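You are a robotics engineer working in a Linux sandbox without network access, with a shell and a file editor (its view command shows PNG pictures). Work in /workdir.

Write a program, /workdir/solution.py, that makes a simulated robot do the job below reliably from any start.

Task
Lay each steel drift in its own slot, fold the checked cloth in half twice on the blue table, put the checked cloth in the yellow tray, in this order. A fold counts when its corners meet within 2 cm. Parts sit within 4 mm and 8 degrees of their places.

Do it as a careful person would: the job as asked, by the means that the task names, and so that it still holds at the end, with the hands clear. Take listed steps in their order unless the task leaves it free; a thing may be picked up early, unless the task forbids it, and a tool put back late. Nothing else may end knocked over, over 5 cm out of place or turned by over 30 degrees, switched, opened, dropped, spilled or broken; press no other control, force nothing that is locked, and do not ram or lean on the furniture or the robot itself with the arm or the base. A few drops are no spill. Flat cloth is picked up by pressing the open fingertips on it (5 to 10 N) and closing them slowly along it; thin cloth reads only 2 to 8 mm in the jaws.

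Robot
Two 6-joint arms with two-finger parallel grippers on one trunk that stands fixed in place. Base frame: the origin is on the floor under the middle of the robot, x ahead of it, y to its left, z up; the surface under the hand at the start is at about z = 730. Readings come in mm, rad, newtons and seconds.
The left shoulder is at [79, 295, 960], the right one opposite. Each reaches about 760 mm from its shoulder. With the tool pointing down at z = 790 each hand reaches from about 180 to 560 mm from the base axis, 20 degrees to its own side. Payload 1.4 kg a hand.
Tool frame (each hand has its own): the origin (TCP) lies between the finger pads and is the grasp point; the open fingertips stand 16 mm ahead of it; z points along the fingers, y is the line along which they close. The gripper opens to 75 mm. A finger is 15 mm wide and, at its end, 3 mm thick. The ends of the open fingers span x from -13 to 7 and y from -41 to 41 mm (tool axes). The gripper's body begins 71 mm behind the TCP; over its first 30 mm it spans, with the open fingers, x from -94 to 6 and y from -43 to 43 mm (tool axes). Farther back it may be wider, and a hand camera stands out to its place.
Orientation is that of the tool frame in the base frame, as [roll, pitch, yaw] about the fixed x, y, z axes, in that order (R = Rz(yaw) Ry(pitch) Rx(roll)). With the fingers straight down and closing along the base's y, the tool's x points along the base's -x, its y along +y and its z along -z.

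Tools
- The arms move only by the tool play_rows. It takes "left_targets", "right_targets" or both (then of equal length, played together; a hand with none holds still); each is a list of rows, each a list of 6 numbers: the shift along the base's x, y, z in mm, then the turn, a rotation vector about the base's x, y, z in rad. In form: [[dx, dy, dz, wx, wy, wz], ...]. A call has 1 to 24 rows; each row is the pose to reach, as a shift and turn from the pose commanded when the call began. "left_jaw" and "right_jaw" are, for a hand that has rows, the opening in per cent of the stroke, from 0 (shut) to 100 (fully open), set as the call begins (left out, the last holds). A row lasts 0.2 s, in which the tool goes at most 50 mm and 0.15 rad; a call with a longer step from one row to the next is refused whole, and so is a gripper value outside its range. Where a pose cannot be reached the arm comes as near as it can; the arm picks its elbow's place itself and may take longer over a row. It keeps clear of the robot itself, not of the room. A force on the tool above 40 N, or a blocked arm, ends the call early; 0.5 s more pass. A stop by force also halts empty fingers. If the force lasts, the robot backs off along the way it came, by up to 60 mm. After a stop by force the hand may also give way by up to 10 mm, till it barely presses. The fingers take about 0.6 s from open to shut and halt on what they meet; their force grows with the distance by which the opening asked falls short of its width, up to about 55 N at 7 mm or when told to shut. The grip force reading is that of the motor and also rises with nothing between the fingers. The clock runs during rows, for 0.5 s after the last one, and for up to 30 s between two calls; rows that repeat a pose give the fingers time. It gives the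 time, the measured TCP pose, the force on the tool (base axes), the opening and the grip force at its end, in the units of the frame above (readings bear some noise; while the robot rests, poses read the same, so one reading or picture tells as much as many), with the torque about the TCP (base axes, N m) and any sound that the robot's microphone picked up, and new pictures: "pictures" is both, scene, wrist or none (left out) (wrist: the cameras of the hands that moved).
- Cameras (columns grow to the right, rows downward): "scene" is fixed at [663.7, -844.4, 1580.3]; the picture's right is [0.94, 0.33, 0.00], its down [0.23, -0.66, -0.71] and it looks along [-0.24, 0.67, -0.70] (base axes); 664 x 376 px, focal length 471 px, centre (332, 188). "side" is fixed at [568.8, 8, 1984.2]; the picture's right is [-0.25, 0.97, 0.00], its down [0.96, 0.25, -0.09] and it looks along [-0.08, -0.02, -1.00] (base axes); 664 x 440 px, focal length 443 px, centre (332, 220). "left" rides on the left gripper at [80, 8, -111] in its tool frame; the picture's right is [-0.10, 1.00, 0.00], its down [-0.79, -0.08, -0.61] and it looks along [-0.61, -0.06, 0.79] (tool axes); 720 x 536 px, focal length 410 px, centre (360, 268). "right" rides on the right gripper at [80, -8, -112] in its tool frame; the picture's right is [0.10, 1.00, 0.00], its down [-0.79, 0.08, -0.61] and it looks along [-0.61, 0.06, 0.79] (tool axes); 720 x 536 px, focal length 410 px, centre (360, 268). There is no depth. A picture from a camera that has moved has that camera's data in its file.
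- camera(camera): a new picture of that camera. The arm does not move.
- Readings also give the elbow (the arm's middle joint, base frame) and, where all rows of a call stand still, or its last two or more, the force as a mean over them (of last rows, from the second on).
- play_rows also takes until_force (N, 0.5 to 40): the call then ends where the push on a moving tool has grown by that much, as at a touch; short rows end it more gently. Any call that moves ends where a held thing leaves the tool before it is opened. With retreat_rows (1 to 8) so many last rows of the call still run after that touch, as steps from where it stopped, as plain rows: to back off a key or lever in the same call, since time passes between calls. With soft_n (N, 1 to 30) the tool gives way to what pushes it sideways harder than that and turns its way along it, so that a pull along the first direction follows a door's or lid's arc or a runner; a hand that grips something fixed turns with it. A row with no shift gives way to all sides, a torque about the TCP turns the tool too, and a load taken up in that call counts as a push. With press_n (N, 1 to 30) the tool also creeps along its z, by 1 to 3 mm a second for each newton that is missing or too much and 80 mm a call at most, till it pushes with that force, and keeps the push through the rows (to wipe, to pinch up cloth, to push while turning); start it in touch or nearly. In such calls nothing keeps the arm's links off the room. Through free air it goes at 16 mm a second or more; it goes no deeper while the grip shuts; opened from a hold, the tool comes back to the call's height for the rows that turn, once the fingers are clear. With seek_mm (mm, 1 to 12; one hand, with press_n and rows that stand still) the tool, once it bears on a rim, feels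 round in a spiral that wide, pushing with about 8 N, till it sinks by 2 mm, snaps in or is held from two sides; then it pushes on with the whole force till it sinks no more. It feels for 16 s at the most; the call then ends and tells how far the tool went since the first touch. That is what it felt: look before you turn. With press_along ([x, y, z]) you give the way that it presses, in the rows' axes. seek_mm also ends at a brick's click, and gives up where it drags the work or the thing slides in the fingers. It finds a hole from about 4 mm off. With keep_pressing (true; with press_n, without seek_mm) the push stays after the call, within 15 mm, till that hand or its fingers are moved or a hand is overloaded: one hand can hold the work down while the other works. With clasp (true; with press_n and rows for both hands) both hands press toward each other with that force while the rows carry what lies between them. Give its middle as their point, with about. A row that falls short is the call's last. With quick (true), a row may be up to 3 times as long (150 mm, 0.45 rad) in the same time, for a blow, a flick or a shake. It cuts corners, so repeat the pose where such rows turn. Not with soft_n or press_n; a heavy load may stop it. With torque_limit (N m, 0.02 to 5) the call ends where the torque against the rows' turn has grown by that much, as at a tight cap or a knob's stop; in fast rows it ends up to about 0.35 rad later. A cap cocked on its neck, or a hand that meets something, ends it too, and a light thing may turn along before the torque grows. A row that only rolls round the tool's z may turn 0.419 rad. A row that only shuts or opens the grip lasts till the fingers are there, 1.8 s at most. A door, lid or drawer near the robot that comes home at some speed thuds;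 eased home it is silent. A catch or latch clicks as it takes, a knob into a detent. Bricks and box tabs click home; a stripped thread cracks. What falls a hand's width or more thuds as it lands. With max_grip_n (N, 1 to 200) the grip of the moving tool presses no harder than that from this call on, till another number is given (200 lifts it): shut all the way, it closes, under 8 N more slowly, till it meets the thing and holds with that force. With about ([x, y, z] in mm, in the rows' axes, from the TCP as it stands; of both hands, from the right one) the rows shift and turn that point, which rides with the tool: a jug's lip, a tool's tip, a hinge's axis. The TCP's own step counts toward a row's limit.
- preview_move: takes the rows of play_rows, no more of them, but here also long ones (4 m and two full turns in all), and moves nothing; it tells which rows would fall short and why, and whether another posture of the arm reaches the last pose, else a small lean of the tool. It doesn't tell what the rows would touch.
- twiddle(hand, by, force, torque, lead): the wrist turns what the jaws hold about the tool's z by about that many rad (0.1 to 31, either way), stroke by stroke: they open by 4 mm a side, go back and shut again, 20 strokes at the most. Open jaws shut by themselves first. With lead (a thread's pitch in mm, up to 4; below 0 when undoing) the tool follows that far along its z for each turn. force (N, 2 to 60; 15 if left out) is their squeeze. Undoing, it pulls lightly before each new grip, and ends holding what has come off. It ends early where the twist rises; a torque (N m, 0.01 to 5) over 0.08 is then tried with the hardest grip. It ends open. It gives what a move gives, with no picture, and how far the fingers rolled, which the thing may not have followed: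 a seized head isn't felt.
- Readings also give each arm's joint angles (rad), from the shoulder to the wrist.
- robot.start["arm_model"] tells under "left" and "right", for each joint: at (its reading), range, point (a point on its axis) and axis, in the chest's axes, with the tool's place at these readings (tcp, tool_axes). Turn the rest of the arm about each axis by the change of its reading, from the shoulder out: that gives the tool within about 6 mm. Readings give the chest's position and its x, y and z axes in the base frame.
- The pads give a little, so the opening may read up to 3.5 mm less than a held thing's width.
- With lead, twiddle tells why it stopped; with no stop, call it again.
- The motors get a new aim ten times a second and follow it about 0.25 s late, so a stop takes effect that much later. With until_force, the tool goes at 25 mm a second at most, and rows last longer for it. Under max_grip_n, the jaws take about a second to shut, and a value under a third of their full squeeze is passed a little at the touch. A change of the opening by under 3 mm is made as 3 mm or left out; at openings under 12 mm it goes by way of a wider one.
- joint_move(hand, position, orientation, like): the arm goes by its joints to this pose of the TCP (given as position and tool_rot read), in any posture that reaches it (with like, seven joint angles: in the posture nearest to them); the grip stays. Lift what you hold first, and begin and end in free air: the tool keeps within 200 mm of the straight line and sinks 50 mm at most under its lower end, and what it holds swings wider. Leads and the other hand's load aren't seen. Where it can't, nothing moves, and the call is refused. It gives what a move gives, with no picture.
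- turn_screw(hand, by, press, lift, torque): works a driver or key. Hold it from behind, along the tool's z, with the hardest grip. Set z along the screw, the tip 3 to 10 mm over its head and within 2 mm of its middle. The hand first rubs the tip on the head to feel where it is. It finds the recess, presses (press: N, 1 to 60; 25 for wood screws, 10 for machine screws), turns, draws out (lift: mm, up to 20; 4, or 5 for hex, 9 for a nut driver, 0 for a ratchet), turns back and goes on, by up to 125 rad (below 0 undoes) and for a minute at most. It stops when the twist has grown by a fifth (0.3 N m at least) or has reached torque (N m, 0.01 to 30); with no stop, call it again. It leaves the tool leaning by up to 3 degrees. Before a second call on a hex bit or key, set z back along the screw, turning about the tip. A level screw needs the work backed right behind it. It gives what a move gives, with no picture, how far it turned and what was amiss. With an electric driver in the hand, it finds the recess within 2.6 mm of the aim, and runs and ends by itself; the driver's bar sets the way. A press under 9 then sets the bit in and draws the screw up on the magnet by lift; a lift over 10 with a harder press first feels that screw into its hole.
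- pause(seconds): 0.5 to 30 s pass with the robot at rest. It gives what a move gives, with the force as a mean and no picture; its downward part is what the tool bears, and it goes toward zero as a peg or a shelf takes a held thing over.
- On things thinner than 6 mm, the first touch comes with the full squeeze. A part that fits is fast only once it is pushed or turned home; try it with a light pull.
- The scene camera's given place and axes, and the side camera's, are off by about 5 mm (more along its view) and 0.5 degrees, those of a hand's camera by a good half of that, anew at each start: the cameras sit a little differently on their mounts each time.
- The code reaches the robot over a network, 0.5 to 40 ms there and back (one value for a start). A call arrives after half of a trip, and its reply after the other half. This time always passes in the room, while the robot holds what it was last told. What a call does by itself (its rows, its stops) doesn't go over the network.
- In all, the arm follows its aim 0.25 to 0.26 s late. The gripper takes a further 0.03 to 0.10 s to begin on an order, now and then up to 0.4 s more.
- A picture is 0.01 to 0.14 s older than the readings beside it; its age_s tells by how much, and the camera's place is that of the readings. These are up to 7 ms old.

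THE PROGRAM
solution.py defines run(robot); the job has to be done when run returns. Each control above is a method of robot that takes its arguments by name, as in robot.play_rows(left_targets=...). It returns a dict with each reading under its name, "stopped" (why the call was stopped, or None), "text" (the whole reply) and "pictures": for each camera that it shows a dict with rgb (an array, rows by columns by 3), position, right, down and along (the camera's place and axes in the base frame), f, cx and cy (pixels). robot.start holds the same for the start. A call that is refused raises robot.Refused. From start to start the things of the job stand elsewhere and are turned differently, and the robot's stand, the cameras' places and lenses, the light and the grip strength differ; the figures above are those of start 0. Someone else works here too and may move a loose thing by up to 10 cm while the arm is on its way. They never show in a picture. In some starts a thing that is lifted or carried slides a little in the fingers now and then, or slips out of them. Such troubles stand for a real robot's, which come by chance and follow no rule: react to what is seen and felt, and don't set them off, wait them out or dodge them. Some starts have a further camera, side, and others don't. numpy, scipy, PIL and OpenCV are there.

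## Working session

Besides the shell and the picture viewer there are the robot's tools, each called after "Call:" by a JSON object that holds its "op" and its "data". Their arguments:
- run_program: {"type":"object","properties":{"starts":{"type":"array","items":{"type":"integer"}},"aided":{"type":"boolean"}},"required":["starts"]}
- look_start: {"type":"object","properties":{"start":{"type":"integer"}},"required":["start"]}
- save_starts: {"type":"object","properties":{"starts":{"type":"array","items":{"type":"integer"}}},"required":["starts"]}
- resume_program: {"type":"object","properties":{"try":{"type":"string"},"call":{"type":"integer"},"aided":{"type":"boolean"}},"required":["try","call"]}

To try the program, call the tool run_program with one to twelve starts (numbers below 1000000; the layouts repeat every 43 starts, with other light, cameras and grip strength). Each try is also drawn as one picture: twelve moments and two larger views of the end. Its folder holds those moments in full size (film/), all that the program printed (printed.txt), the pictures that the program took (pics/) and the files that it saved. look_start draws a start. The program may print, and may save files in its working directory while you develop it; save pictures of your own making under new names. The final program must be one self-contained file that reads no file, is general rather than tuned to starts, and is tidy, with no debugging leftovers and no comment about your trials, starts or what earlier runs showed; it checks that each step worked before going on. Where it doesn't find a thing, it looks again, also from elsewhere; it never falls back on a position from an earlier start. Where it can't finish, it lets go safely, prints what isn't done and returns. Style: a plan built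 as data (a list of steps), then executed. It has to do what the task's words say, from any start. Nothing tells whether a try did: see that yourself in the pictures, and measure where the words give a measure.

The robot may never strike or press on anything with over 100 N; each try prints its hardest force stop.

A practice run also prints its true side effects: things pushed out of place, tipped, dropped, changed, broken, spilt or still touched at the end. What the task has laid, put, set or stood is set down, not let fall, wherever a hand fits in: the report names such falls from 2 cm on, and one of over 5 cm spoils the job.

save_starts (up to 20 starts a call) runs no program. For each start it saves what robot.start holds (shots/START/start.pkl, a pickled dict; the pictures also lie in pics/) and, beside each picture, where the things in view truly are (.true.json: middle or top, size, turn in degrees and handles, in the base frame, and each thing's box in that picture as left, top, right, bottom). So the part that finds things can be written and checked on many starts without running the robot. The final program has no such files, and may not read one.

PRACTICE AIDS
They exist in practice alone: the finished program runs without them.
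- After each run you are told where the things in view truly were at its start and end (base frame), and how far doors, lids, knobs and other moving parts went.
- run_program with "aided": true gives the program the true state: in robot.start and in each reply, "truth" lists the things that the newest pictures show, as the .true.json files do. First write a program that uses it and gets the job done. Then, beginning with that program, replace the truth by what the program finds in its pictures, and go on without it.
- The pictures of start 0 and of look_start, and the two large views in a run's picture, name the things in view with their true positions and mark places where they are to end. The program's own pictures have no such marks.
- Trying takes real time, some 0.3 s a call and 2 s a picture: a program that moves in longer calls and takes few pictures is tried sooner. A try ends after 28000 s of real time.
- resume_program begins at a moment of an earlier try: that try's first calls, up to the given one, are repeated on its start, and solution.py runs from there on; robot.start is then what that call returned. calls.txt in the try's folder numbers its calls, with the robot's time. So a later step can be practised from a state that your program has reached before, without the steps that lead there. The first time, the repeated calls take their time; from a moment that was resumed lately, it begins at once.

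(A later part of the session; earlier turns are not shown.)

```bash
cd /workdir; cat src/30_arm.py
```

```text
# ---------------------------------------------------------------- the arms

STROKE = 75.0
TIP = np.array([0.0, 0.0, 16.0])
FINGER = np.array([[-49.3, 1.89, -34.87], [-5.2, -0.4, 15.4], [5.42, 0.43, 15.76], [6.21, 2.39, 15.83],
                   [6.49, 7.14, -11.96], [7.23, 23.52, -52.97], [4.9, 23.6, -61.3]])
HAND = np.array([[x, y, z] for y in (-1, 1) for x, y, z in (
    (0, 42 * y, 16), (5, 55 * y, -58), (-94, 46 * y, -71), (-94, 46 * y, -110), (100, 32 * y, -100),
    (100, 32 * y, -135), (-85, 38 * y, -200), (-5, 38 * y, -200))])
JOINTS = [0, 1, 3, 4, 5, 6]
JOINT_PLAY = np.array([0.003, 0.011, 0.006, 0.004, 0.004, 0.004])
WIGGLE = np.array([0.5, 1.2, -1.2, 0.7, 0.7, 0.7])
JOINT_STIFFNESS = np.array([75.0, 75.0, 75.0, 15.0, 15.0, 15.0]) * 1000


def hand_pose(p, yaw=0.0, tilt=0.0):
    """Fingers down, closing across the heading yaw, their tips swung along it by tilt."""
    return Pose(p, rot(UP * yaw) @ rot([0, -tilt, 0]) @ np.diag([-1.0, 1.0, -1.0]))


def tips_at(p, yaw=0.0, tilt=0.0):
    pose = hand_pose(p, yaw, tilt)
    return pose.shifted(-pose.R @ TIP)


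PARKED = {"left": hand_pose([250, 340, 930]), "right": hand_pose([205, -275, 930], 1.35)}


def finger(side, opening):
    return (FINGER + [0, opening / 2, 0]) * [1, side, 1]


def cross_matrix(v):
    return np.array([[0, -v[2], v[1]], [v[2], 0, -v[0]], [-v[1], v[0], 0]])


class Arm:
    """One arm. Its poses are true ones, in the table's frame: the readings are corrected
    by a model of the joints' errors that is learnt from the hand camera's pictures."""

    def __init__(self, name, start):
        self.name, self.side = name, 1 if name == "left" else -1
        model = start["arm_model"][name]
        chest = Pose(start["chest position"], np.array(start["chest axes"]).T)
        self.rest, self.limits = np.array(model["at"])[JOINTS], np.array(model["range"])[JOINTS].T
        self.points, self.axes = chest(model["point"])[JOINTS], unit(np.array(model["axis"])[JOINTS] @ chest.R.T)
        u, _, vt = np.linalg.svd(np.array(model["tool_axes"]).T)
        self.tool = chest * Pose(model["tcp"], u @ vt)
        self.fixes, self.finger_fits, self.load = [], [], 0.0
        self.learn()
        self.take(start)
        self.aim, self.aim_known = self.read, True
        self.drawn_mount = self.mount = self.read.inv() * View(start["pictures"][name]).pose

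    def take(self, reply):
        self.read = Pose(reply[self.name + "_position"],
                         Rotation.from_euler("xyz", reply[self.name + "_tool_rot"]).as_matrix())
        self.q = self.solve(self.read, np.array(reply[self.name + "_joint angles"])[JOINTS])[0]
        self.opening = reply[self.name + "_gripper_width"]
        self.force = np.array(reply[self.name + "_ft_force"])

    def forward(self, q):
        """The tool's pose as it would be read, and its Jacobian."""
        link, points, axes = Pose(np.zeros(3), np.eye(3)), [], []
        for point, axis, angle in zip(self.points, self.axes, q - self.rest):
            points.append(link(point))
            axes.append(link.R @ axis)
            turn = rot(axis * angle)
            link = link * Pose(point - turn @ point, turn)
        tool = link * self.tool
        return tool, np.vstack([np.cross(axes, tool.p - points).T, np.transpose(axes)])

    def solve(self, pose, q, correct=False):
        scale = np.array([1, 1, 1, 200, 200, 200])
        for _ in range(25):
            tool, jac = self.forward(q)
            miss = (tool.moved(self.error(q)) if correct else tool).step_to(pose) * scale
            if norm(miss) < 0.03:
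                break
            jac = jac * scale[:, None]
            step = np.linalg.solve(jac.T @ jac + 30 * np.eye(6), jac.T @ miss)
            q = q + step * min(1, 0.5 / abs(step).max())
            q[2] = max(q[2], 0.1)
        return q, norm(miss)

    def joints_for(self, pose, bend=0.3):
        """Joint readings that truly give this pose, or None if it is out of reach."""
        swing = heading(pose.p - self.points[0])
        twist = wrap(swing - heading(pose.R[:, 1]) + np.pi / 2)
        guess = np.array([-self.side * swing, 0.7, 1.3, 1.1, np.pi / 2, -self.side * twist])
        q, miss = self.solve(pose, guess, True)
        inside = (q > self.limits[0] + 0.05).all() and (q < self.limits[1] - 0.05).all()
        return q if miss < 1 and inside and q[2] > bend and self.gap_to_body(q) > min(20 + 45 * bend, 34) else None

    def gap_to_body(self, q):
        """How far camera and gripper keep off the arm's own foot and the beam that it stands on."""
        points = [[ahead, across, back] for across in (-38, 38) for ahead, back in ((0, 10), (0, -50), (0, -110), (-66, -66))]
        x, y, z = self.forward(q)[0](points + [[80, 8 * self.side, -111]]).T
        beam = np.hypot(np.maximum(x - 160, 0), np.maximum(abs(z - 815) - 20, 0))
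        foot = np.hypot(x - self.points[0][0], y - self.points[0][1]) - 65 + np.maximum(z - 1000, 0)
        return min(beam.min(), foot.min())

    def bend(self, q, force):
        """How much farther the soft joints must be told to go for the tool to push with this force."""
        return self.forward(q)[1][:3].T @ (force + UP * self.load) / JOINT_STIFFNESS

    def error_terms(self, q):
        """Unit causes of error: those that hold everywhere, and those near this posture only."""
        tool, jac = self.forward(q)
        frame = np.eye(6)
        frame[:3, 3:] = -cross_matrix(tool.p - [500, 0, TABLE])
        growth = np.r_[tool.p - [500, 0, TABLE], 0, 0, 0][:, None]
        return np.hstack([0.04 * jac, 0.04 * jac * jac[2] / 500, frame * [12, 12, 3, 0.006, 0.006, 0.012],
                          0.01 * growth, np.kron(np.diag([2, 0.006]), tool.R)]), 0.003 * jac

    @staticmethod
    def nearness(a, b):
        return np.exp(-((a[:, None] - b[None]) ** 2).sum(2) / 0.6)

    def learn(self):
        """Fit the errors to the pictures so far, as a Gaussian process."""
        fixes = self.fixes[:8] + self.fixes[8:][-24:]
        self.known = np.array([q for q, _, _ in fixes]).reshape(-1, 6)
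        self.wide, self.near = np.zeros((0, 25)), np.zeros((0, 6))
        errors, noise = np.zeros((len(fixes), 6)), np.zeros((6 * len(fixes),) * 2)
        for i, (q, camera, covariance) in enumerate(fixes):
            wide, near = self.error_terms(q)
            self.wide, self.near = np.vstack([self.wide, wide]), np.vstack([self.near, near])
            tool = camera * self.mount.inv()
            errors[i] = self.forward(q)[0].step_to(tool)
            lever = np.eye(6)
            lever[:3, 3:] = -cross_matrix(tool.p - camera.p)
            noise[6 * i:6 * i + 6, 6 * i:6 * i + 6] = (4 * lever @ covariance @ lever.T
                                                       + np.diag([0.4] * 3 + [0.0015] * 3) ** 2)
        local = np.kron(self.nearness(self.known, self.known), np.ones((6, 6))) * (self.near @ self.near.T)
        self.weights = np.linalg.solve(self.wide @ self.wide.T + local + noise, errors.ravel())

    def error(self, q):
        wide, near = self.error_terms(q)
        local = np.repeat(self.nearness(q[None], self.known)[0], 6) * self.weights
        return wide @ (self.wide.T @ self.weights) + near @ (self.near.T @ local)

    @property
    def pose(self):
        return self.read.moved(self.error(self.q))

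    def view(self, picture):
        """This hand's picture, with the gripper marked as hidden."""
        view = View(picture).seen_from(self.mount)
        for side in (-1, 1):
            fill(view.hidden, view.project(np.vstack([finger(side, self.opening),
                                                      [[-45, side * (self.opening / 2 + 30), -62]]])))
        fill(view.hidden, view.project([[x, y, z] for x, z in ((7, -66), (-60, -37), (7, -100))
                                        for y in (-75, 75)]))
        view.hidden = cv2.dilate(view.hidden, disk(4))
        return view.seen_from(self.pose * self.mount)

    def find_mount(self, view):
        """Find how the camera sits on the hand, from the outline of the open fingers."""
        edges, polarity = [], []
        for side in (-1, 1):
            corners = finger(side, self.opening)
            for a, b, count in zip(corners, corners[1:], (4, 1, 1, 3, 4)):
                edges += list(pieces(a, b, norm(b - a) / count))
                polarity += [-side] * count
        edges = np.array(edges)

        def mount(x):
            return self.drawn_mount * Pose(x[:3], rot(x[3:]))

        step, _, _, found = fit_edges(view, lambda x: (edges, np.array(polarity)),
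                                      lambda x, e: view.seen_from(mount(x)).project(e),
                                      [2.5, 2.5, 6] + [0.005] * 3)
        if np.percentile(found, 25) > 0.4:
            self.finger_fits.append(step)
            self.mount = mount(np.median(self.finger_fits, axis=0))


class Rig:
    """The robot: moves its arms in true coordinates and takes located pictures."""

    def __init__(self, robot):
        self.robot = robot
        self.left, self.right = self.arms = [Arm(name, robot.start) for name in ("left", "right")]
        self.table, self.pictures = None, {}

    def play(self, paths, jaw=None, **options):
        """Play poses (as read) for each arm, leaving out any that it falls short of. Returns why it stopped, or None."""
        count = max(len(path) for path in paths.values())
        queue = [{arm: path[min(i, len(path) - 1)] for arm, path in paths.items()} for i in range(count)]
        skip = 1
        while queue:
            steps = {arm: arm.aim.step_to(pose) for arm, pose in queue[0].items()}
            longest = max(max(norm(step[:3]) / 48, norm(step[3:]) / 0.145) for step in steps.values())
            parts = int(longest / (3 if options.get("quick") else 1)) + 1
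            rows = [{arm: arm.aim.moved(step * k / parts) for arm, step in steps.items()} for k in range(1, parts)]
            bridge = len(rows)
            rows = (rows + queue)[:24]
            call = {}
            for arm in paths:
                call[arm.name + "_targets"] = [arm.aim.step_to(row[arm]).tolist() for row in rows]
                arm.aim = rows[-1][arm]
                if jaw is not None:
                    call[arm.name + "_jaw"] = float(np.clip(100 * jaw / STROKE, 0, 100))
            reply = self.robot.play_rows(**call, **options)
            self.pictures = reply["pictures"]
            short = re.search(r"out of reach.*?row (\d+)", reply["text"])
            for arm in self.arms:
                arm.take(reply)
                if reply["stopped"] or short:
                    arm.aim, arm.aim_known = arm.read if arm in paths else arm.aim, False
            if reply["stopped"]:
                return reply["stopped"]
            queue = queue[max((int(short[1]) if short else len(rows)) - bridge, skip):]
            skip = 2 * skip if short else 1
        return None

    def move(self, goals, pace=35.0, hold=0, force=0.0, **options):
        """Take each arm through its list of true poses, all in step, at pace mm a row, pushing with force."""
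        stops = {}
        for arm, poses in goals.items():
            joints = [arm.joints_for(pose, 0.15) for pose in poses]
            if any(q is None for q in joints):
                raise Trouble(f"a pose is out of the {arm.name} arm's reach")
            stops[arm] = [arm.solve(arm.aim, arm.q)[0]]
            lag = stops[arm][0] - arm.q - arm.bend(arm.q, force)
            for before, q in zip([arm.q] + joints, joints):
                way = np.sign(q - before)
                keep = (abs(q - before) < 0.0015) | ((abs(q - before) < 0.05) & (lag * way > JOINT_PLAY))
                lag = np.where(keep, lag, way * JOINT_PLAY)
                stops[arm].append(q + lag + arm.bend(q, force))
        paths = {arm: [] for arm in goals}
        for leg in range(len(stops[arm]) - 1):
            def between(arm, t):
                return arm.forward(stops[arm][leg] * (1 - t) + stops[arm][leg + 1] * t)[0]

            count = 1
            for arm in goals:
                poses = [between(arm, t) for t in np.linspace(0, 1, 5)]
                steps = np.array([a.step_to(b) for a, b in zip(poses, poses[1:])])
                count = max(count, 4 * norm(steps[:, :3]).max() / pace, 4 * norm(steps[:, 3:]).max() / max(0.13, pace / 380))
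            for arm in goals:
                paths[arm] += [between(arm, t) for t in np.linspace(0, 1, int(np.ceil(count)) + 1)[1:]]
        return self.play({arm: path + path[-1:] * hold for arm, path in paths.items()}, **options)

    def press(self, goals, force, rows=4, **options):
        """Push at these poses with this force: a vector, or one for each arm."""
        paths, forces = {}, force if isinstance(force, dict) else dict.fromkeys(goals, force)
        for arm, pose in goals.items():
            force = forces[arm]
            q = arm.joints_for(pose, 0.15)
            if q is None:
                raise Trouble(f"a pose is out of the {arm.name} arm's reach")
            friction = JOINT_PLAY * np.clip((arm.bend(q, force) - arm.bend(q, 0)) / 0.01, -1, 1)
            start, end = arm.solve(arm.aim, arm.q)[0], q + arm.bend(q, force) + friction
            paths[arm] = [arm.forward(start + (end - start) * t)[0] for t in np.arange(1, rows + 1) / rows]
        return self.play({arm: path + path[-1:] for arm, path in paths.items()}, **options)

    def overhang(self, pose):
        """How far the hand at this pose is too near the far wall and the left one."""
        return np.maximum(pose(HAND)[:, :2].max(0) - self.table.far_corner + [22, 18], 0)

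    def reaches(self, arm, *poses, bend=0.55):
        return all(not self.overhang(pose).any() and arm.joints_for(pose, bend) is not None for pose in poses)

    def way(self, arm, start, a, goal):
        """Poses from start (joints a) to goal that keep the fingers near the straight line and the hand off the walls."""
        b = arm.joints_for(goal, 0.15)
        if b is None:
            raise Trouble(f"a pose is out of the {arm.name} arm's reach")
        poses = []
        for t in np.linspace(0, 1, int(max(norm(goal.p - start.p) / 60, abs(b - a).max() / 0.35)) + 2)[1:-1]:
            q = a + (b - a) * t
            swung = arm.forward(q)[0].moved(arm.error(q))
            straight = Pose(start.p + (goal.p - start.p) * t, swung.R)
            choices = [straight, Pose(at(swung.p, straight.p[2]), swung.R)]
            choices += [straight.shifted([out, 0, 0]) for out in (20, 40, 60, 90)]
            choices = [pose.shifted(-at(self.overhang(pose), 0)) for pose in choices]
            poses += [pose for pose in choices if arm.joints_for(pose, 0.2) is not None][:1]
        return poses + [goal], b

    def travel(self, arm, *stops, **options):
        poses, q = [arm.pose], arm.q
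        for stop in stops:
            leg, q = self.way(arm, poses[-1], q, stop)
            poses += leg
        return self.move({arm: poses[1:]}, **options)

    def settle(self, goals, within=1.0, tries=3):
        """Work against the joints' friction till each arm is at its goal."""
        for _ in range(tries):
            misses = {arm: arm.pose.step_to(goal) for arm, goal in goals.items()}
            off = {arm: [goals[arm]] for arm, miss in misses.items()
                   if norm(miss[:3]) > within or norm(miss[3:]) > 0.01 * within}
            if not off:
                return
            self.move(off, hold=1)

    def stay(self, arms, rows, **options):
        return self.play({arm: [arm.aim] * rows for arm in arms}, **options)

    def find_aim(self, *arms):
        """A stop leaves an arm commanded to some pose near its reading: come to that from both sides to learn it."""
        arms, readings = [arm for arm in arms if not arm.aim_known], []
        for way in (0.03, -0.03) * bool(arms):
            self.play({arm: [arm.forward(arm.solve(arm.aim, arm.q)[0] + way * WIGGLE)[0]] * 2 + [arm.aim] * 3 for arm in arms})
            readings.append([arm.q for arm in arms])
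        for arm, joints in zip(arms, zip(*readings)):
            dbg('aim', arm.name, arm.aim.step_to(arm.forward(np.mean(joints, 0))[0]) * DEG)
            arm.aim, arm.aim_known = arm.forward(np.mean(joints, 0))[0], True

    def put_down(self, arm):
        """Lower whatever this hand holds till it rests, let go and rise."""
        if 1 < arm.opening < 25:
            depth = max(arm.pose(TIP)[2] - TABLE - 2, 1)
            self.play({arm: [arm.aim.shifted(-UP * down) for down in np.linspace(0, depth, int(depth / 10) + 2)[1:]]},
                      until_force=12)
            arm.load = 0.0
            self.stay([arm], 4, jaw=35)
            self.play({arm: [arm.aim.shifted(UP * rise) for rise in (15, 35, 60)]})

    def park(self, *arms):
        self.move({arm: [PARKED[arm.name]] for arm in arms})
        self.find_aim(*arms)

    def scene(self):
        view = View(self.robot.camera(camera="scene")["pictures"]["scene"])
        return view.seen_from(self.table.eye) if self.table else view

    def snap(self, arm):
        self.stay([arm], 1, pictures="wrist")
        return arm.view(self.pictures[arm.name])

    def look(self, arm):
        """A picture of this hand's camera, located against the table where that shows."""
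        view = self.snap(arm)
        if arm.opening > 70 and len(arm.finger_fits) < 5:
            arm.find_mount(view)
            view = arm.view(self.pictures[arm.name])
        return self.place(arm, arm.q, view)

    def look_at(self, arm, target, focus, yaws=(0.0, -0.5, 0.5, -1.0, 1.0)):
        """Look with the target at the point focus of the tool's frame. None if no such pose is in reach."""
        for tilts in ((0.1, 0.0, 0.2, -0.1), (0.3, -0.2, 0.4, -0.3, 0.5)):
            for yaw in yaws:
                for tilt in tilts:
                    pose = hand_pose(target, yaw, tilt)
                    pose = pose.shifted(-pose.R @ focus)
                    if self.reaches(arm, pose):
                        self.travel(arm, pose, jaw=STROKE)
                        self.find_aim(arm)
                        return self.look(arm)
        return None

    def place(self, arm, q, view):
        rough = len(arm.fixes) < 3
        fix = self.table.locate(view, [30] * 3 + [0.08] * 3 if rough else [6] * 3 + [0.02] * 3)
        if rough and fix and fix.agreement < 0.9:
            fix = self.table.locate(view.seen_from(fix.pose), [30] * 3 + [0.08] * 3)
        view.fix = fix if fix and fix.agreement > 0.82 else None
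        if view.fix:
            arm.fixes.append((q, fix.pose, fix.covariance))
            arm.learn()
            view.pose = arm.forward(q)[0].moved(arm.error(q)) * arm.mount
        return view
```

```bash
cd /workdir; cat src/60_cloth.py src/65_fold.py
```

```text
# ---------------------------------------------------------------- the cloth

CLOTH = 317.0
TRAY, TRAY_RIM, TRAY_FLOOR = 222.0, 30.0, 4.0


def plan_colours(table, view, z=TABLE + 1):
    """The picture as a plan view, in log colours measured from those of the bare table, and where it shows anything."""
    points = PLAN_VIEW + np.float32([0, 0, z - TABLE])
    colours, shown = sample(view.log, view.project(points)), view.shows(points)
    shown &= view.pose.p[2] - z > 0.4 * norm(points - view.pose.p)
    bare = shown & (table.weight > 0)
    usual = np.percentile(warmth(colours[bare]), 50) if bare.any() else 0
    bare &= warmth(colours) <= usual + 0.3
    colours = colours - np.median(colours[bare if bare.any() else shown], 0)
    return np.moveaxis(colours * shown[..., None], 2, 0), shown & (colours.max(2) > -0.55)


def largest(mask, worth):
    count, labels = cv2.connectedComponents(mask.astype(np.uint8))
    sums = np.bincount(labels.ravel(), (worth * mask).ravel(), count)
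    return (labels == sums.argmax()) & (sums.max() > 0)


def cloth_marks(table, view, z=TABLE + 1):
    """Where a picture shows cloth colours, where red checks, and where anything but the dark hands."""
    (red, green, blue), shown = plan_colours(table, view, z)
    checks = red - green > 0.38
    bright = cv2.morphologyEx((2 * red - 2 * green + blue > 0.36).astype(np.uint8), cv2.MORPH_OPEN, disk(1))
    mask = cv2.morphologyEx((bright | checks) & table.holds(PLAN_VIEW, -5), cv2.MORPH_CLOSE, disk(5))
    mask = cv2.morphologyEx(mask, cv2.MORPH_OPEN, disk(2))
    return mask > 0, checks, shown


def cloth_mask(table, *views, z=TABLE + 1):
    """The ground that the cloth covers: some picture shows cloth there, and none shows anything else."""
    cloth, checks, shown = np.moveaxis([cloth_marks(table, view, z) for view in views], 1, 0)
    mask = cloth.any(0) & ~(shown & ~cloth).any(0)
    return largest(cv2.morphologyEx(mask.astype(np.uint8), cv2.MORPH_OPEN, disk(3)), checks.any(0))


def outline_of(mask):
    contours = cv2.findContours(mask.astype(np.uint8), cv2.RETR_EXTERNAL, cv2.CHAIN_APPROX_NONE)[0]
    return point_of(max(contours, key=len)[:, 0])


def four_corners(outline):
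    """Corners of a four-sided outline: near right, far right, far left, near left."""
    box = cv2.boxPoints(cv2.minAreaRect(outline.astype(np.float32))).astype(float)
    box = box[np.argsort(np.arctan2(*(box - box.mean(0)).T[::-1]))]
    box = np.roll(box, -unit(np.roll(box, -1, 0) - box)[:, 0].argmax(), 0)
    lines = []
    for a, b in zip(box, np.roll(box, -1, 0)):
        along = unit(b - a)
        out = np.array([along[1], -along[0]])
        t, depth = (outline - a) @ along / norm(b - a), (a - outline) @ out
        side = np.vstack([outline[(abs(t - 0.5) < 0.4) & (depth < 35)], a, b])
        vx, vy, x, y = cv2.fitLine(side.astype(np.float32), cv2.DIST_HUBER, 0, 0.01, 0.01).ravel()
        lines.append([-vy, vx, vx * y - vy * x])
    lines = np.array(lines)
    corners = np.array([np.linalg.lstsq(lines[[i - 1, i], :2], lines[[i - 1, i], 2], rcond=None)[0] for i in range(4)])
    return corners if norm(corners - box).max() < 50 else box


Patch = namedtuple("Patch", "centre yaw size filling")


def patch_of(mask):
    """The rectangle that a mask shows, or None; its yaw is within 45 degrees of straight ahead."""
    if mask.sum() * CELL ** 2 < 5000:
        return None
    c = four_corners(outline_of(mask))
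    ahead, left = (c[1] - c[0] + c[2] - c[3]) / 2, (c[3] - c[0] + c[2] - c[1]) / 2
    yaw = heading(unit(ahead) * norm(ahead) + [left[1], -left[0]])
    return Patch(c.mean(0), yaw, np.array([norm(ahead), norm(left)]), mask.sum() * CELL ** 2 / norm(ahead) / norm(left))


def resembles(patch, size, within):
    return bool(patch) and abs(patch.size - size).max() < within and patch.filling > 0.9


def plan_points(patch, points):
    return flat_pose(at(patch.centre, 0), patch.yaw)(np.c_[points, np.zeros(len(points))])[:, :2]


def gap_to(patch, points):
    """How far the nearest of these points lies outside the rectangle."""
    local = (np.asarray(points)[:, :2] - patch.centre) @ rot(UP * patch.yaw)[:2, :2]
    return (abs(local) - patch.size / 2).max(1).min()


def rim_of(patch):
    corners = np.array([[-1, -1], [1, -1], [1, 1], [-1, 1], [-1, -1]]) * patch.size / 2
    return plan_points(patch, np.vstack([np.linspace(a, b, 20) for a, b in zip(corners, corners[1:])]))


def tray_in(table, scene, *views):
    """The square that fits the yellow in these pictures best, or None. The scene counts least: furniture may hide the tray."""
    votes = 0.0
    for view in (scene,) + views:
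        (_, green, blue), shown = plan_colours(table, view, TABLE + TRAY_RIM)
        yellow = cv2.morphologyEx((green - blue > 0.55).astype(np.uint8), cv2.MORPH_CLOSE, disk(3)) > 0
        votes = votes + np.where(yellow, *([0.5, -0.1] if view is scene else [1, -1])) * shown * table.holds(PLAN_VIEW, -20)
    offsets, fits = np.dstack(np.meshgrid(*[np.arange(-450, 450, CELL)] * 2)), []
    for yaw in np.arange(-0.78, 0.78, 0.02):
        points = table.near_corner + [290, 200] + offsets @ rot(UP * yaw)[:2, :2].T
        score = cv2.blur(sample(np.float32(votes), cell_of(points)), (round(TRAY / CELL),) * 2)
        fits.append(Patch(points.reshape(-1, 2)[score.argmax()], yaw, np.array([TRAY, TRAY]), score.max()))
    tray = max(fits, key=lambda fit: fit.filling)
    return tray if tray.filling > 0.05 else None


# ---------------------------------------------------------------- folding

INSET, GAP, ROOM, OVERHANG = 22.0, 9.0, 25.0, 42.5
STRIP_YAW = -1.3
OPEN, STRIP, PACKET = np.array([[1, 1], [0.5, 1], [0.5, 0.5]]) * CLOTH

# How a hem is taken: its thickness, the hands' opening and tilt, their push on the table and the first squeeze, and the
# right jaw's reading with every layer in it. How it is laid: at what height, with what allowance across the fold's
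# way, and where it is patted flat.
Hem = namedtuple("Hem", "thick span tilt force squeeze full low skew pats", defaults=[None] * 4)
SINGLE_HEM = Hem(thick=1, span=60, tilt=0.0, force=9, squeeze=7, full=1.0, low=3, skew=-5, pats=())
DOUBLE_HEM = Hem(thick=3, span=62, tilt=0.47, force=8, squeeze=60, full=5.3, low=7, skew=0, pats=(18, 33))
LAST_FOLD = Hem(thick=7, span=50, tilt=0.0, force=7, squeeze=60)


class Track(namedtuple("Track", "start way tilt", defaults=[0.0])):
    """A line on the table, along which the fingers close; they are swung across it by tilt."""

    def point(self, along, aside=0.0):
        return self.start + along * toward(self.way) + aside * toward(self.way + np.pi / 2)

    def moved(self, along, aside=0.0, turn=0.0):
        return Track(self.point(along, aside), self.way + turn, self.tilt)

    def under(self, arm):
        """The track moved so as to start at this arm's fingertips."""
        return self._replace(start=arm.pose(TIP)[:2])

    def hand(self, arm, along, height, lean=0.0, swing=0.0, level=False):
        """The pose with the fingertips over this point, swung along the track by lean and away from the shoulder
        by swing; if level, only across the track."""
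        yaw = wrap(self.way + np.pi / 2 + 0.6 * arm.side, np.pi) - 0.6 * arm.side
        tip = at(self.point(along), TABLE + height + 6 * np.sin(self.tilt))
        away = yaw if level else heading(tip - arm.points[0])
        R = (rot(at(toward(away - np.pi / 2), 0) * swing) @ rot(at(toward(self.way - np.pi / 2), 0) * lean)
             @ hand_pose(UP, yaw, self.tilt).R)
        dip = 0 if level else abs(R[2, 1]) * arm.opening / 2
        return Pose(tip + UP * dip - R @ TIP, R)


def side_track(patch, turn, tilt=0.0):
    """The track that enters a patch at the middle of a side, heading this many quarter turns left of its yaw."""
    return Track(patch.centre, patch.yaw + turn * np.pi / 2, tilt).moved(-patch.size[turn % 2] / 2)


def under_hands(tracks):
    return {arm: track.under(arm) for arm, track in tracks.items()}


class Laundry:
    """The cloth and the tray."""

    def __init__(self, rig, bench):
        self.rig, self.bench = rig, bench
        self.tray = self.cloth = None

    @property
    def front(self):
        """How near the robot a hem may lie."""
        return max(self.rig.table.near_corner[0] + 40, 290)

    # ---- looking

    def views(self, *looks):
        """The scene, and a look by each of these arms at its spot."""
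        rig, views = self.rig, []
        for arm, spot in looks:
            views.append(rig.look_at(arm, at(spot, TABLE), FAR_FOCUS))
            rig.park(arm)
        rig.park(*rig.arms)
        scene = rig.scene()
        rig.table.add(scene)
        return [scene] + [view for view in views if view]

    def find(self, *sizes):
        """The cloth; the hands look as well unless the scene shows it in about one of these sizes."""
        table = self.rig.table
        cloth = patch_of(cloth_mask(table, *self.views()))
        if not any(resembles(cloth, size, 25) for size in sizes):
            centre = cloth.centre if cloth else table.near_corner + [230, 450]
            looks = [(arm, [max(centre[0] - 90, 330), centre[1] + 70 * arm.side]) for arm in self.rig.arms]
            cloth = patch_of(cloth_mask(table, *self.views(*looks)))
        if not cloth:
            raise Trouble("the cloth is not to be seen")
        dbg('cloth', *cloth)
        return cloth

    def find_tray(self):
        table = self.rig.table
        tray = tray_in(table, *self.views())
        for guess in ([250, 130], [130, 130], [370, 130]):
            spot = tray.centre if tray else table.near_corner + guess
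            tray = tray_in(table, *self.views((self.rig.right, spot - [35, 0])))
            dbg('tray', *(tray or ()))
            if tray and norm(tray.centre - spot) < 25:
                self.tray = tray
                return
        raise Trouble("the tray is not to be seen")

    def votes(self, view):
        """A plan view that is 1 where the picture shows cloth, and -1 where it shows anything else."""
        cloth, _, shown = cloth_marks(self.rig.table, view, TABLE + 2)
        return (shown * (2.0 * cloth - 1)).astype(np.float32)

    @staticmethod
    def corner(votes, track, side, depth=75):
        """The track moved so as to enter square to the hem, inset from the corner that the votes show
        on its left (side 1) or right; None if they show no such corner."""
        along, aside = np.meshgrid(np.arange(depth, -50, -1.0), np.arange(-110, 50.0), indexing="ij")
        fits = []
        for turn in np.arange(-0.3, 0.31, 0.015):
            frame = track.moved(0, side * INSET, turn)
            grid = sample(votes, cell_of(frame.point(along[..., None], side * aside[..., None])))
            errors = np.maximum(grid, 0).sum() - grid.cumsum(0).cumsum(1) + 0.7 * np.hypot(along, aside)
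            best = np.unravel_index(errors.argmin(), errors.shape)
            fits.append((errors[best], frame.moved(along[best] - 0.5, side * (aside[best] + 0.5 - INSET))))
        errors, found = min(fits, key=lambda fit: fit[0])
        dbg('corner', errors, found.start - track.start, found.way - track.way)
        return found if errors < 900 else None

    def far_hem(self, far, width, depth):
        """The track that enters the far hem at its middle, as the hands see it: each its own corner, if it can."""
        self.rig.stay(self.rig.arms, 1, pictures="wrist")
        votes, ends = [self.votes(arm.view(self.rig.pictures[arm.name])) for arm in self.rig.arms], []
        for side, own, other in ((-1, *votes), (1, *votes[::-1])):
            guess = far.moved(0, side * (width / 2 - INSET))
            ends.append((self.corner(np.where(own == 0, other / 2, own), guess, side, depth) or guess).start)
        found = Track(np.mean(ends, 0), heading(ends[0] - ends[1]) + np.pi / 2, far.tilt)
        dbg('bottom', (found.start - far.start) @ rot(UP * far.way)[:2, :2] * -1, found.way - far.way, norm(ends[0] - ends[1]))
        return found

    def left_behind(self, arm, track):
        """How much of the ground where a lifted hem lay still shows cloth."""
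        votes = self.votes(arm.view(self.rig.pictures[arm.name]))
        along, aside = np.meshgrid(np.arange(-26, -9.0), np.arange(-25, 26.0))
        return sample(np.maximum(votes, 0), cell_of(track.point(along[..., None], aside[..., None]))).mean()

    # ---- moving along tracks

    def poses(self, tracks, along, height, lean=0.0, level=False):
        """Each hand on its track, swung as little as its reach asks."""
        poses = {}
        for arm, track in tracks.items():
            choices = (track.hand(arm, along, height, lean, swing, level)
                       for swing in sorted(np.arange(-6, 17) / 20, key=abs))
            poses[arm] = next((pose for pose in choices if self.rig.reaches(arm, pose)), None)
            if poses[arm] is None:
                raise Trouble(f"the cloth is out of the {arm.name} arm's reach")
        return poses

    def follow(self, stops, **options):
        return self.rig.move({arm: [stop[arm] for stop in stops] for arm in stops[0]}, **options)

    def go(self, tracks, *rows, pace=15, **options):
        return self.follow([self.poses(tracks, *row) for row in rows], pace=pace, **options)

    # ---- sliding

    def room(self, cloth):
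        """How far the patch keeps off the board and the tray, up to as much as it needs."""
        board = Patch(self.bench.board.p[:2], self.bench.board.yaw, BOARD_SIZE, 1.0)
        return min(gap_to(cloth, rim_of(board)), gap_to(cloth, rim_of(self.tray)), ROOM)

    def with_room(self, cloth):
        """The patch moved sideways as far as that takes."""
        choices = [cloth._replace(centre=cloth.centre + [0, shift]) for shift in np.arange(-120.0, 121, 4)]
        return max(choices, key=lambda choice: self.room(choice) - 0.1 * norm(choice.centre - cloth.centre))

    def drag(self, steps, height, force, level=False):
        """Set the fingertips on the cloth, draw them through these tracks and lift them straight off."""
        rig = self.rig
        rig.press(self.poses(steps[0], 0, height, 0, level), -force * UP)
        self.follow([self.poses(step, 0, height, 0, level) for step in steps[1:]], pace=10, hold=2, force=-force * UP)
        here = under_hands(steps[-1])
        rig.press(self.poses(here, 0, height, 0, level), -force * UP)
        self.go(here, (0, height + 18, 0, level), (0, 90, 0, level))

    def slide(self, cloth, goal, yaw, lead=0.0):
        """Slide the cloth under the tips of both hands, which stand lead ahead of its middle."""
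        steps = []
        far, near = self.rig.arms[::-1 if yaw >= 0 else 1]
        for t in np.linspace(0, 1, 7):
            there = cloth._replace(centre=cloth.centre + (goal - cloth.centre) * [np.sin(t * np.pi / 2), t],
                                   yaw=cloth.yaw + (yaw - cloth.yaw) * t)
            there = self.with_room(there) if t else there
            across = Track(there.centre, there.yaw).moved(lead)
            steps.append({near: across._replace(tilt=0.23 * abs(there.yaw)).moved(0, near.side * (110 + 3 * t)),
                          far: across.moved(0, far.side * (110 + 3 * t), far.side * np.pi / 2)})
        dbg('slide to', there.centre, there.yaw)
        self.go(steps[0], (0, 70), (0, 25), pace=25, jaw=0, max_grip_n=10)
        self.rig.settle(self.poses(steps[0], 0, 15), 2, 1)
        self.drag(steps, 3, 3)

    def twist(self, packet, goal, turn, floor=0.0):
        """Slide and turn the folded cloth under the right hand's open fingers."""
        arm = self.rig.right
        steps = [{arm: Track(packet.centre + (goal - packet.centre) * t, np.pi / 2 + 0.45 + turn * (t - 0.5))}
                 for t in np.linspace(0, 1, 7)]
        self.rig.travel(arm, self.poses(steps[0], 0, 70, 0, True)[arm], jaw=STROKE)
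        self.go(steps[0], (0, floor + 30, 0, True), (0, floor + 10, 0, True), hold=1)
        self.drag(steps, floor + 5, 2.5, True)

    def square_up(self, cloth, anyway):
        """Bring the open cloth between the board and the tray, its hem square to the robot."""
        for turn in range(3):
            goal = self.with_room(Patch(np.array([self.front + CLOTH / 2 + 15, cloth.centre[1]]), 0.0, OPEN, 1.0))
            ahead, aside = cloth.centre - goal.centre
            free = self.room(cloth) > self.room(goal) - 15
            if free and abs(cloth.yaw) < 0.07 and abs(aside) < 14 and ahead > -25 and (turn or not anyway):
                break
            self.slide(cloth, goal.centre, 0.0, -np.clip(ahead, 0, 60))
            cloth = self.find(OPEN)
        return cloth

    def turn_strip(self, strip):
        """Turn the once folded cloth till its right end faces the robot."""
        place = np.array([self.front + 165, 20])
        for _ in range(3):
            if strip.size[0] > strip.size[1]:
                if abs(strip.yaw - np.pi / 2 - STRIP_YAW) < 0.15 and strip.centre[0] > place[0] - 18:
                    break
                strip = strip._replace(yaw=strip.yaw - np.pi / 2, size=strip.size[::-1])
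            self.slide(strip, place, STRIP_YAW)
            truth('fold1', self.rig)
            strip = self.find(STRIP[::-1])
        return strip

    # ---- folding

    def scoop(self, tracks, hem):
        """Take the hem where each track starts: one finger scrapes along the table while the other holds the cloth
        down. Returns the tracks, starting at the closed fingers."""
        rig, arms, span = self.rig, list(tracks), hem.span
        middle, height, lean = span / 2 - GAP, 1 + hem.thick / 2, hem.thick / span
        goals, above = (self.poses(tracks, middle, height + rise, lean, True) for rise in (0, 12))
        self.go(tracks, (middle, height + 30, lean, True), (middle, height + 12, lean, True), pace=20, hold=1, jaw=span)
        rig.settle(above, 1.5, 2)
        for rows in (5, 8, 8):
            if not rig.press(goals, -hem.force * UP, rows=rows):
                break
        rig.stay(arms, 12 if hem.squeeze < 8 else 6, jaw=0, max_grip_n=hem.squeeze)
        rig.press({arm: Pose(at(arm.pose.p, goal.p[2]), goal.R) for arm, goal in goals.items()}, -UP)
        rig.stay(arms, 3)
        rig.stay(arms, 3, jaw=0, max_grip_n=60)
        held = under_hands(tracks)
        self.go(held, (2, 25, lean), (8, 60, lean), pace=12, hold=1, pictures="wrist")
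        return held

    def take_corners(self, near, width, hem):
        """Lift the near corners. Returns what scoop does, or None if they are not both in the hands."""
        rig = self.rig
        tracks = {arm: near.moved(0, arm.side * (width / 2 - INSET)) for arm in rig.arms}
        for arm, pose in self.poses(tracks, 0, 70, 0.0, True).items():
            rig.travel(arm, pose, jaw=hem.span, max_grip_n=200)
        seen = [self.corner(self.votes(rig.look(arm)), track, arm.side) for arm, track in tracks.items()]
        if not all(seen) or abs(norm(seen[0].start - seen[1].start) + 2 * INSET - width) > 15:
            dbg('T no corners')
            return None
        held = self.scoop({arm: near._replace(start=track.start) for arm, track in zip(rig.arms, seen)}, hem)
        behind = max(self.left_behind(arm, track) for arm, track in held.items())
        dbg('T scoop', 'jaws', *[arm.opening for arm in rig.arms], 'behind', behind)
        truth('lifted', rig)
        if rig.left.opening > 1 and rig.right.opening > hem.full and behind < 0.15:
            return held
        self.go(held, (0, 30), (-10, 14), pace=12, hold=1)
        rig.stay(rig.arms, 5, jaw=hem.span)
        self.go(held, (-15, 35), (-10, 90))
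        truth('fold1', rig)
        return None

    def carry_over(self, near, width, hem, held):
        """Carry the lifted corners to just above the far ones. Returns the tracks that start there."""
        rig = self.rig
        left, right = (held[arm].start for arm in rig.arms)
        half, near = norm(left - right) / 2 + 2, near._replace(start=(left + right) / 2)

        def over(far):
            slant = hem.skew * half * 2 / CLOTH
            return {arm: far.moved(OVERHANG - arm.side * slant, hem.skew - arm.side * half) for arm in rig.arms}

        back = min((max(self.front - 30, 290) - min(left[0], right[0])) / np.cos(near.way), 15)
        self.go({arm: near.moved(0, arm.side * half) for arm in rig.arms}, (back / 2, 100), (back, 150), hold=1)
        truth('high', rig)
        far = self.far_hem(near.moved(back + 189, 0, np.pi), width, 60)
        self.go(over(far), (125, 108), (92, 95), (58, 80), hold=1)
        truth('spread', rig)
        for pull in (0, 5, 9):
            if min(arm.opening for arm in rig.arms) < 1:
                raise Trouble("the cloth has slipped out of the fingers")
            far = self.far_hem(far, width, 40)
            bed = over(far)
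            self.go(bed, (28 - pull, 55), (15 - pull, 40), (6 - pull, 27), (1, hem.low + 9, -0.1), pace=12, hold=1)
            rig.settle(self.poses(bed, 1, hem.low + 9, -0.1), 1.5, 2)
            truth('landed', rig)
            before, far = far, self.far_hem(far, width, 35)
            dragged = (before.start - far.start) @ toward(far.way)
            if pull == 9 or dragged < 11:
                return bed
            dbg('T dragged', dragged)
            self.go(bed, (10, 40))
            self.go(over(far), (28, 55), (50, 80), hold=1)

    def lay_hem(self, bed, hem):
        """Let the hem unroll while the near finger pins the cloth down, and pat it flat."""
        rig, low = self.rig, hem.low
        self.go(bed, (0, low, -0.1))
        rig.press(self.poses(bed, -2, low, -0.1), -4 * UP, rows=2)
        truth('pinned', rig)
        rig.press(self.poses(bed, -2 - hem.span / 2, low + 3, -0.1), -4 * UP, rows=2, jaw=hem.span)
        rig.stay(rig.arms, 3)
        truth('opened', rig)
        here = under_hands(bed)
        rig.press(self.poses(here, 0, low, -0.1), -UP, rows=2)
        rows = [(0, low + 12, -0.1)]
        for ahead in hem.pats:
            rows += [(2 - ahead, low + 14, -0.1)] + [(-ahead, low - 2, -0.1)] * 3 + [(-ahead, low + 14, -0.1)]
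        self.go(here, *rows, (rows[-1][0] - 20, low + 25), (rows[-1][0] - 20, 80), pace=12)

    def fold(self, cloth, width, hem):
        """Lay the near corners on the far ones. False if they were not taken, and the cloth is as it was."""
        near = side_track(cloth, 0, hem.tilt)
        held = self.take_corners(near, width, hem)
        if held:
            self.lay_hem(self.carry_over(near, width, hem, held), hem)
        return bool(held)

    def check(self, size):
        """The cloth, which must now have about this size."""
        cloth = self.find(size)
        if abs(np.sort(cloth.size) - np.sort(size)).max() > 50:
            raise Trouble("the cloth does not lie folded in half")
        return cloth

    def first_fold(self):
        for again in (False, True, False, True, False):
            if self.fold(self.square_up(self.find(OPEN), again), CLOTH, SINGLE_HEM):
                truth('fold1', self.rig)
                self.cloth = self.check(STRIP)
                return
        raise Trouble("the cloth's hem cannot be taken up")

    def second_fold(self):
        for full in (DOUBLE_HEM.full, DOUBLE_HEM.full, 3.0, 3.0, 3.0):
            strip = self.turn_strip(self.cloth)
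            if self.fold(strip, strip.size[1], DOUBLE_HEM._replace(full=full)):
                truth('fold2', self.rig)
                self.cloth = self.check(PACKET)
                return
            self.cloth = self.find(STRIP[::-1])
        raise Trouble("the folded cloth's end cannot be taken up")

    # ---- putting away

    def turn_packet(self):
        """Slide the folded cloth round till its last fold faces the tray."""
        self.find_tray()
        goal = [np.clip(self.tray.centre[0], self.front + 90, 440), self.tray.centre[1] + TRAY / 2 + 135 + CLOTH / 4]
        self.twist(self.cloth, np.array(goal), np.pi / 2 - self.cloth.yaw)
        truth('fold2', self.rig)
        self.cloth = self.check(PACKET)

    def take_fold(self, packet, least):
        """Slip one finger under the fold that faces the tray, and lift the fold if the jaws read more than least."""
        rig, arm, track = self.rig, self.rig.right, side_track(packet, 1)
        way, lean, span = {arm: track}, 0.96, LAST_FOLD.span
        ahead, rise = span / 2 * np.cos(lean), (span / 2 + 3) * np.sin(lean)

        def lower_tip():
            return min(arm.pose([TIP + [0, side * (span / 2 + 2.4), 0] for side in (-1, 1)]), key=lambda tip: tip[2])

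        rig.travel(arm, self.poses(way, -25, 90, 0.3, True)[arm], jaw=span, max_grip_n=200)
        self.go(way, (ahead - 25, rise + 35, lean, True), (ahead - 22, rise + 8, lean, True), hold=1)
        rig.settle(self.poses(way, ahead - 22, rise + 8, lean, True), 1.5, 2)
        rig.press(self.poses(way, ahead - 22, rise, lean, True), -2 * UP)
        level = lower_tip()[2] + 1.3
        self.go(way, (ahead - 16, rise + 2, lean, True), hold=1)
        for along in (-9, -2, 5, 12, 19):
            tip = lower_tip()
            step = toward(track.way) * ((track.point(along) - tip[:2]) @ toward(track.way))
            rig.play({arm: [arm.aim.shifted(at(step, 0.8 * (level - tip[2])))] * 2}, until_force=12)
        rig.press(self.poses(under_hands(way), 4 - ahead, 6, lean, True), -2 * UP, jaw=0, max_grip_n=60)
        rig.stay([arm], 3)
        truth('shut', rig)
        way = under_hands(way)
        if arm.opening <= least:
            rig.stay([arm], 3, jaw=16)
            self.go(way, (-25, 12, lean, True), (-45, 25, lean, True), (-45, 70, 0.8, True), pace=12)
            return False
        self.go(way, (0, 25, lean, True), (-5, 65, 0.8, True), pace=12, hold=1)
        truth('lifted', rig)
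        return arm.opening > 1

    def pinch_fold(self, packet, least):
        """Take a fold that lies too flat for a finger to get under it."""
        arm = self.rig.right
        way = {arm: side_track(packet, 1)}
        self.rig.travel(arm, self.poses(way, 0, 80, 0.0, True)[arm], jaw=LAST_FOLD.span, max_grip_n=200)
        self.scoop(way, LAST_FOLD)
        truth('lifted', self.rig)
        return arm.opening > least

    def lay_in_tray(self):
        """Draw the held cloth over the rim, lay it down and let go."""
        arm = self.rig.right
        bed = Track(self.tray.centre, self.tray.yaw + np.pi / 2).moved(-55)
        swung = self.poses({arm: bed}, 0, 22, 0.1)[arm].R[:2, 2] @ toward(bed.way + np.pi / 2)
        bed, rim = {arm: bed.moved(0, -60 * swung)}, TRAY / 2 + 55
        self.go(bed, (rim + 50, 75, 0.7), (rim - 25, 80, 0.7))
        self.go(bed, (60, 62, 0.45), (10, 35, 0.2), (0, 22, 0.1), pace=12, hold=1)
        truth('laid', self.rig)
        self.rig.stay([arm], 5, jaw=28)
        self.go(bed, (-6, 42, 0.05), (-8, 70), (0, 120), pace=12)

    def put_away(self):
        arm = self.rig.right
        for take, least in [(self.take_fold, 2.0)] * 2 + [(self.take_fold, 1.0), (self.pinch_fold, 1.0)] * 2:
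            if gap_to(self.tray, [self.cloth.centre]) < 0:
                self.twist(self.cloth, self.tray.centre, 0.0, TRAY_FLOOR)
            elif take(self.cloth, least):
                self.lay_in_tray()
            view = self.rig.look_at(arm, at(self.tray.centre - [35, 0], TABLE), FAR_FOCUS)
            seen = view and patch_of(cloth_mask(self.rig.table, view, z=TABLE + 14))
            dbg('T seen', *(seen or ()), 'off', (seen.centre - self.tray.centre) if seen else None)
            self.cloth = seen if seen and gap_to(self.tray, [seen.centre]) < 0 else self.find(PACKET)
            truth('end', self.rig)
            if gap_to(self.tray, [self.cloth.centre]) < 40 - TRAY / 2:
                return
        raise Trouble("the cloth will not go into the tray")
```

```bash
cd /workdir; ls runs | tail -12; cat dev/dd.py; grep -nE "seated|hover|survey|picked|trouble|FAILED" runs/117_249*/dbg.txt | cut -c1-200 | tail -60
```

```text
116_start234
116_start238
116_start245
116_start248
117_start219
117_start223
117_start230
117_start231
117_start247
117_start249
117_start251
117_start254
import pickle,sys,numpy as np
run,name,a,b=sys.argv[1],sys.argv[2],int(sys.argv[3]),int(sys.argv[4]); log=pickle.load(open(f'runs/{run}/log.pkl','rb'))
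for i in range(a,b+1):
    n,k,o=log[i]; t=[t for t in o.get('truth') or [] if t['name'].startswith(name)]
    if 'left_position' in o: print(i,len(k.get('left_targets',[])),k.get('left_jaw'),np.round(o['left_position'],1),np.round(o['left_tool_rot'],2),np.round(o['left_ft_force']),o['left_gripper_width'],[{k:v for k,v in x.items() if k not in('name','box','size','handles')} for x in t],(o['stopped'] or '')[:50])grep: runs/117_249*/dbg.txt: No such file or directory
```

```bash
cd /workdir; grep -nE "seated|hover|survey|picked|trouble|FAILED" runs/117_223*/dbg.txt | cut -c1-200 | tail -60; cat dev/x3.py; cat dev/h2.py
```

```text
SKIP = range(12, 17); SURE = 2.0
import random
_pick = Workbench.pick; _seen_n = {}
def _pick2(s, seen, hand):
    d = seen.drift; k = _seen_n[d.name] = _seen_n.get(d.name, 0) + 1
    if k == 1 and seen.pose.p[2] < 742 and random.random() < 0.45:
        off = random.choice([-1, 1]) * random.uniform(12, max(13, d.length / 2 - (12 if d.length > 70 else 10)))
        off = min(off, d.length / 2 - 28)
        h = hand.shifted(seen.pose.R[:, 0] * off)
        if s.rig.reaches(s.arm, h, h.shifted(UP * 45)):
            blind = random.random() < 0.4; _BLIND[:] = [blind]
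            dbg('T inject', d.name, round(off), 'blind' * blind)
            return _pick(s, seen._replace(pose=seen.pose.shifted(seen.pose.R[:, 0] * off)), h)
    return _pick(s, seen, hand)
Workbench.pick = _pick2
_BLIND = [False]; _ih = Workbench.in_hand
def _ih2(s, view, drift, held, spread):
    seen = _ih(s, view, drift, held, spread)
    if _BLIND[0]:
        _BLIND[0] = False; dbg('would', seen.contrast, (s.arm.pose * held).inv()(seen.pose.p)); return Sighting(drift, s.arm.pose * held, 0.6, 100)
    return seen
Workbench.in_hand = _ih2
_seated = Workbench.seated; _once = set()
def _seated2(s, drift):
    ok = _seated(s, drift)
    if ok and drift not in _once and random.random() < 0.15:
        _once.add(drift); dbg('T unseat', drift.name); s.laid.remove(drift); s.loose[drift] = Sighting(drift, s.slot(drift), 0.7, 200); return False
    return ok
Workbench.seated = _seated2
import glob,json,sys,pickle
exec(''.join(open(f).read() for f in sorted(glob.glob('src/[1-9]*.py'))))
def dbg(*a): print(*a)
np.set_printoptions(suppress=True, precision=2, linewidth=200)
class Run:
    def __init__(s,name):
        s.log=pickle.load(open(f'runs/{name}/log.pkl','rb')); s.arm=Arm('left',s.log[0][2])
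        sc=[o['pictures']['scene'] for n,k,o in s.log[1:30] if 'scene' in o.get('pictures',{})]; s.table=Table(View(sc[0]))
    def view(s,n):
        o=s.log[n][2]; s.arm.take(o); p=o['pictures']['left']; v=s.arm.view(p); v.pose=View(p).pose
        for k in range(2):
            f=s.table.locate(v,[30]*3+[.08]*3)
            if f: v.pose=f.pose
        v.agree=f and f.agreement; return v
    def true(s,n,name):
        t=[t for t in s.log[n][2]['truth'] if t['name'].startswith(name)][0]; return flat_pose(t['centre'],np.radians(t['yaw']))
def draw(v,seen,im,col=(0,255,0)):
    e=drift_edges(seen.drift,seen.pose.inv()(v.pose.p))
    for a,b in v.project(seen.pose(e)): cv2.line(im,tuple(np.int32(a*16)),tuple(np.int32(b*16)),col,1,cv2.LINE_AA,4)grep: runs/117_223*/dbg.txt: No such file or directory
```

```bash
cd /workdir; for r in 249 223; do echo == $r; grep -E "seated|hover|survey|picked|trouble|FAILED|T " runs/117_start$r/dbg.txt | cut -c1-180 | grep -n "" | tail -52; done
```

```text
== 249
38:259 hover short ('short', np.float32(0.7), np.float64(1.7))
39:265 picked False 0.0
40:276 survey 0 [('short', np.float64(1.7))]
41:278 hover short ('short', np.float32(0.73), np.float64(1.7))
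42:284 picked False 0.0
43:295 survey 0 [('short', np.float64(1.6)), ('stubby', np.float64(0.7)), ('tiny', np.float64(0.7))]
44:297 hover short ('short', np.float32(0.72), np.float64(1.9))
45:304 picked True 16.8
46:316 seated short 0.74 0.74 [-1.5 -0.9  0. ] 0.0
47:318 hover stubby None
48:326 survey 0 [('stubby', np.float64(1.5)), ('tiny', np.float64(0.9))]
49:328 hover stubby ('stubby', np.float32(0.7), np.float64(1.6))
50:335 picked False 0.0
51:346 survey 0 [('stubby', np.float64(1.6)), ('tiny', np.float64(1.0))]
52:348 hover stubby ('stubby', np.float32(0.72), np.float64(1.7))
53:355 picked False 0.0
54:366 survey 0 [('stubby', np.float64(1.6))]
55:368 hover stubby ('stubby', np.float32(0.69), np.float64(1.7))
56:376 picked False 27.7
57:387 survey 0 [('tiny', np.float64(1.0)), ('stubby', np.float64(1.6))]
58:389 hover stubby ('stubby', np.float32(0.7), np.float64(1.6))
59:395 picked False 0.0
60:406 survey 0 [('stubby', np.float64(1.6)), ('tiny', np.float64(1.0))]
61:408 hover stubby ('stubby', np.float32(0.73), np.float64(1.7))
62:417 picked True 14.5
63:429 seated stubby 0.72 0.72 [-1.2 -0.2  0. ] -0.0
64:431 hover tiny ('tiny', np.float32(0.57), np.float64(1.0))
65:440 picked False 39.9
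66:451 survey 0 [('tiny', np.float64(0.8))]
67:453 hover tiny ('tiny', np.float32(0.59), np.float64(1.1))
68:462 picked False 39.9
69:473 survey 0 [('tiny', np.float64(1.2))]
70:475 hover tiny ('tiny', np.float32(0.61), np.float64(1.5))
71:484 picked False 39.9
72:495 survey 0 [('tiny', np.float64(1.1))]
73:497 hover tiny ('tiny', np.float32(0.65), np.float64(0.9))
74:505 picked False 0.0
75:516 survey 0 [('tiny', np.float64(0.9))]
76:518 hover tiny ('tiny', np.float32(0.62), np.float64(1.3))
77:527 picked False 39.6
78:538 survey 0 []
79:550 survey 1 [('tiny', np.float64(1.9))]
80:552 hover tiny ('tiny', np.float32(0.7), np.float64(2.0))
81:560 picked False 0.0
82:571 survey 0 [('tiny', np.float64(0.8))]
83:573 hover tiny ('tiny', np.float32(0.62), np.float64(1.2))
84:582 picked False 39.6
85:593 survey 0 [('tiny', np.float64(0.8))]
86:595 hover tiny ('tiny', np.float32(0.65), np.float64(1.0))
87:604 picked False 39.6
88:607 T FAILED Trouble('the tiny drift will not go into its slot') Traceback (most recent call last):
89:    raise trouble
== 223
47:322 hover tiny ('tiny', np.float32(0.66), np.float64(1.6))
48:328 picked False 27.9
49:339 survey 0 [('tiny', np.float64(1.0))]
50:341 hover tiny ('tiny', np.float32(0.56), np.float64(0.9))
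51:349 trouble a pose is out of the left arm's reach
52:357 survey 0 [('tiny', np.float64(0.9))]
53:359 hover tiny None
54:371 survey 1 [('tiny', np.float64(1.6))]
55:373 hover tiny None
56:389 survey 2 [('tiny', np.float64(1.0))]
57:389 hover tiny None
58:405 survey 3 [('tiny', np.float64(0.8))]
59:407 hover tiny None
60:407 trouble the tiny drift is not to be found
61:415 survey 0 [('tiny', np.float64(1.0))]
62:417 hover tiny None
63:429 survey 1 [('tiny', np.float64(1.0))]
64:431 hover tiny None
65:447 survey 2 [('tiny', np.float64(1.0))]
66:447 hover tiny None
67:463 survey 3 []
68:463 trouble the tiny drift is not to be found
69:471 survey 0 [('tiny', np.float64(1.0))]
70:473 hover tiny ('tiny', np.float32(0.75), np.float64(0.7))
71:478 picked False 0.0
72:489 survey 0 [('tiny', np.float64(0.8))]
73:491 hover tiny None
74:503 survey 1 [('tiny', np.float64(0.9))]
75:505 hover tiny None
76:521 survey 2 [('tiny', np.float64(1.1))]
77:521 hover tiny None
78:537 survey 3 [('tiny', np.float64(1.1))]
79:539 hover tiny None
80:539 trouble the tiny drift is not to be found
81:547 survey 0 [('tiny', np.float64(0.8))]
82:547 hover tiny None
83:559 survey 1 [('tiny', np.float64(0.9))]
84:561 hover tiny None
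85:577 survey 2 [('tiny', np.float64(1.1))]
86:577 hover tiny None
87:593 survey 3 []
88:593 trouble the tiny drift is not to be found
89:601 survey 0 []
90:613 survey 1 [('tiny', np.float64(0.7))]
91:615 hover tiny None
92:631 survey 2 [('tiny', np.float64(1.0))]
93:631 hover tiny None
94:647 survey 3 [('tiny', np.float64(1.1))]
95:649 hover tiny None
96:649 trouble the tiny drift is not to be found
97:649 T FAILED Trouble('the tiny drift is not to be found') Traceback (most recent call last):
98:    raise trouble
```

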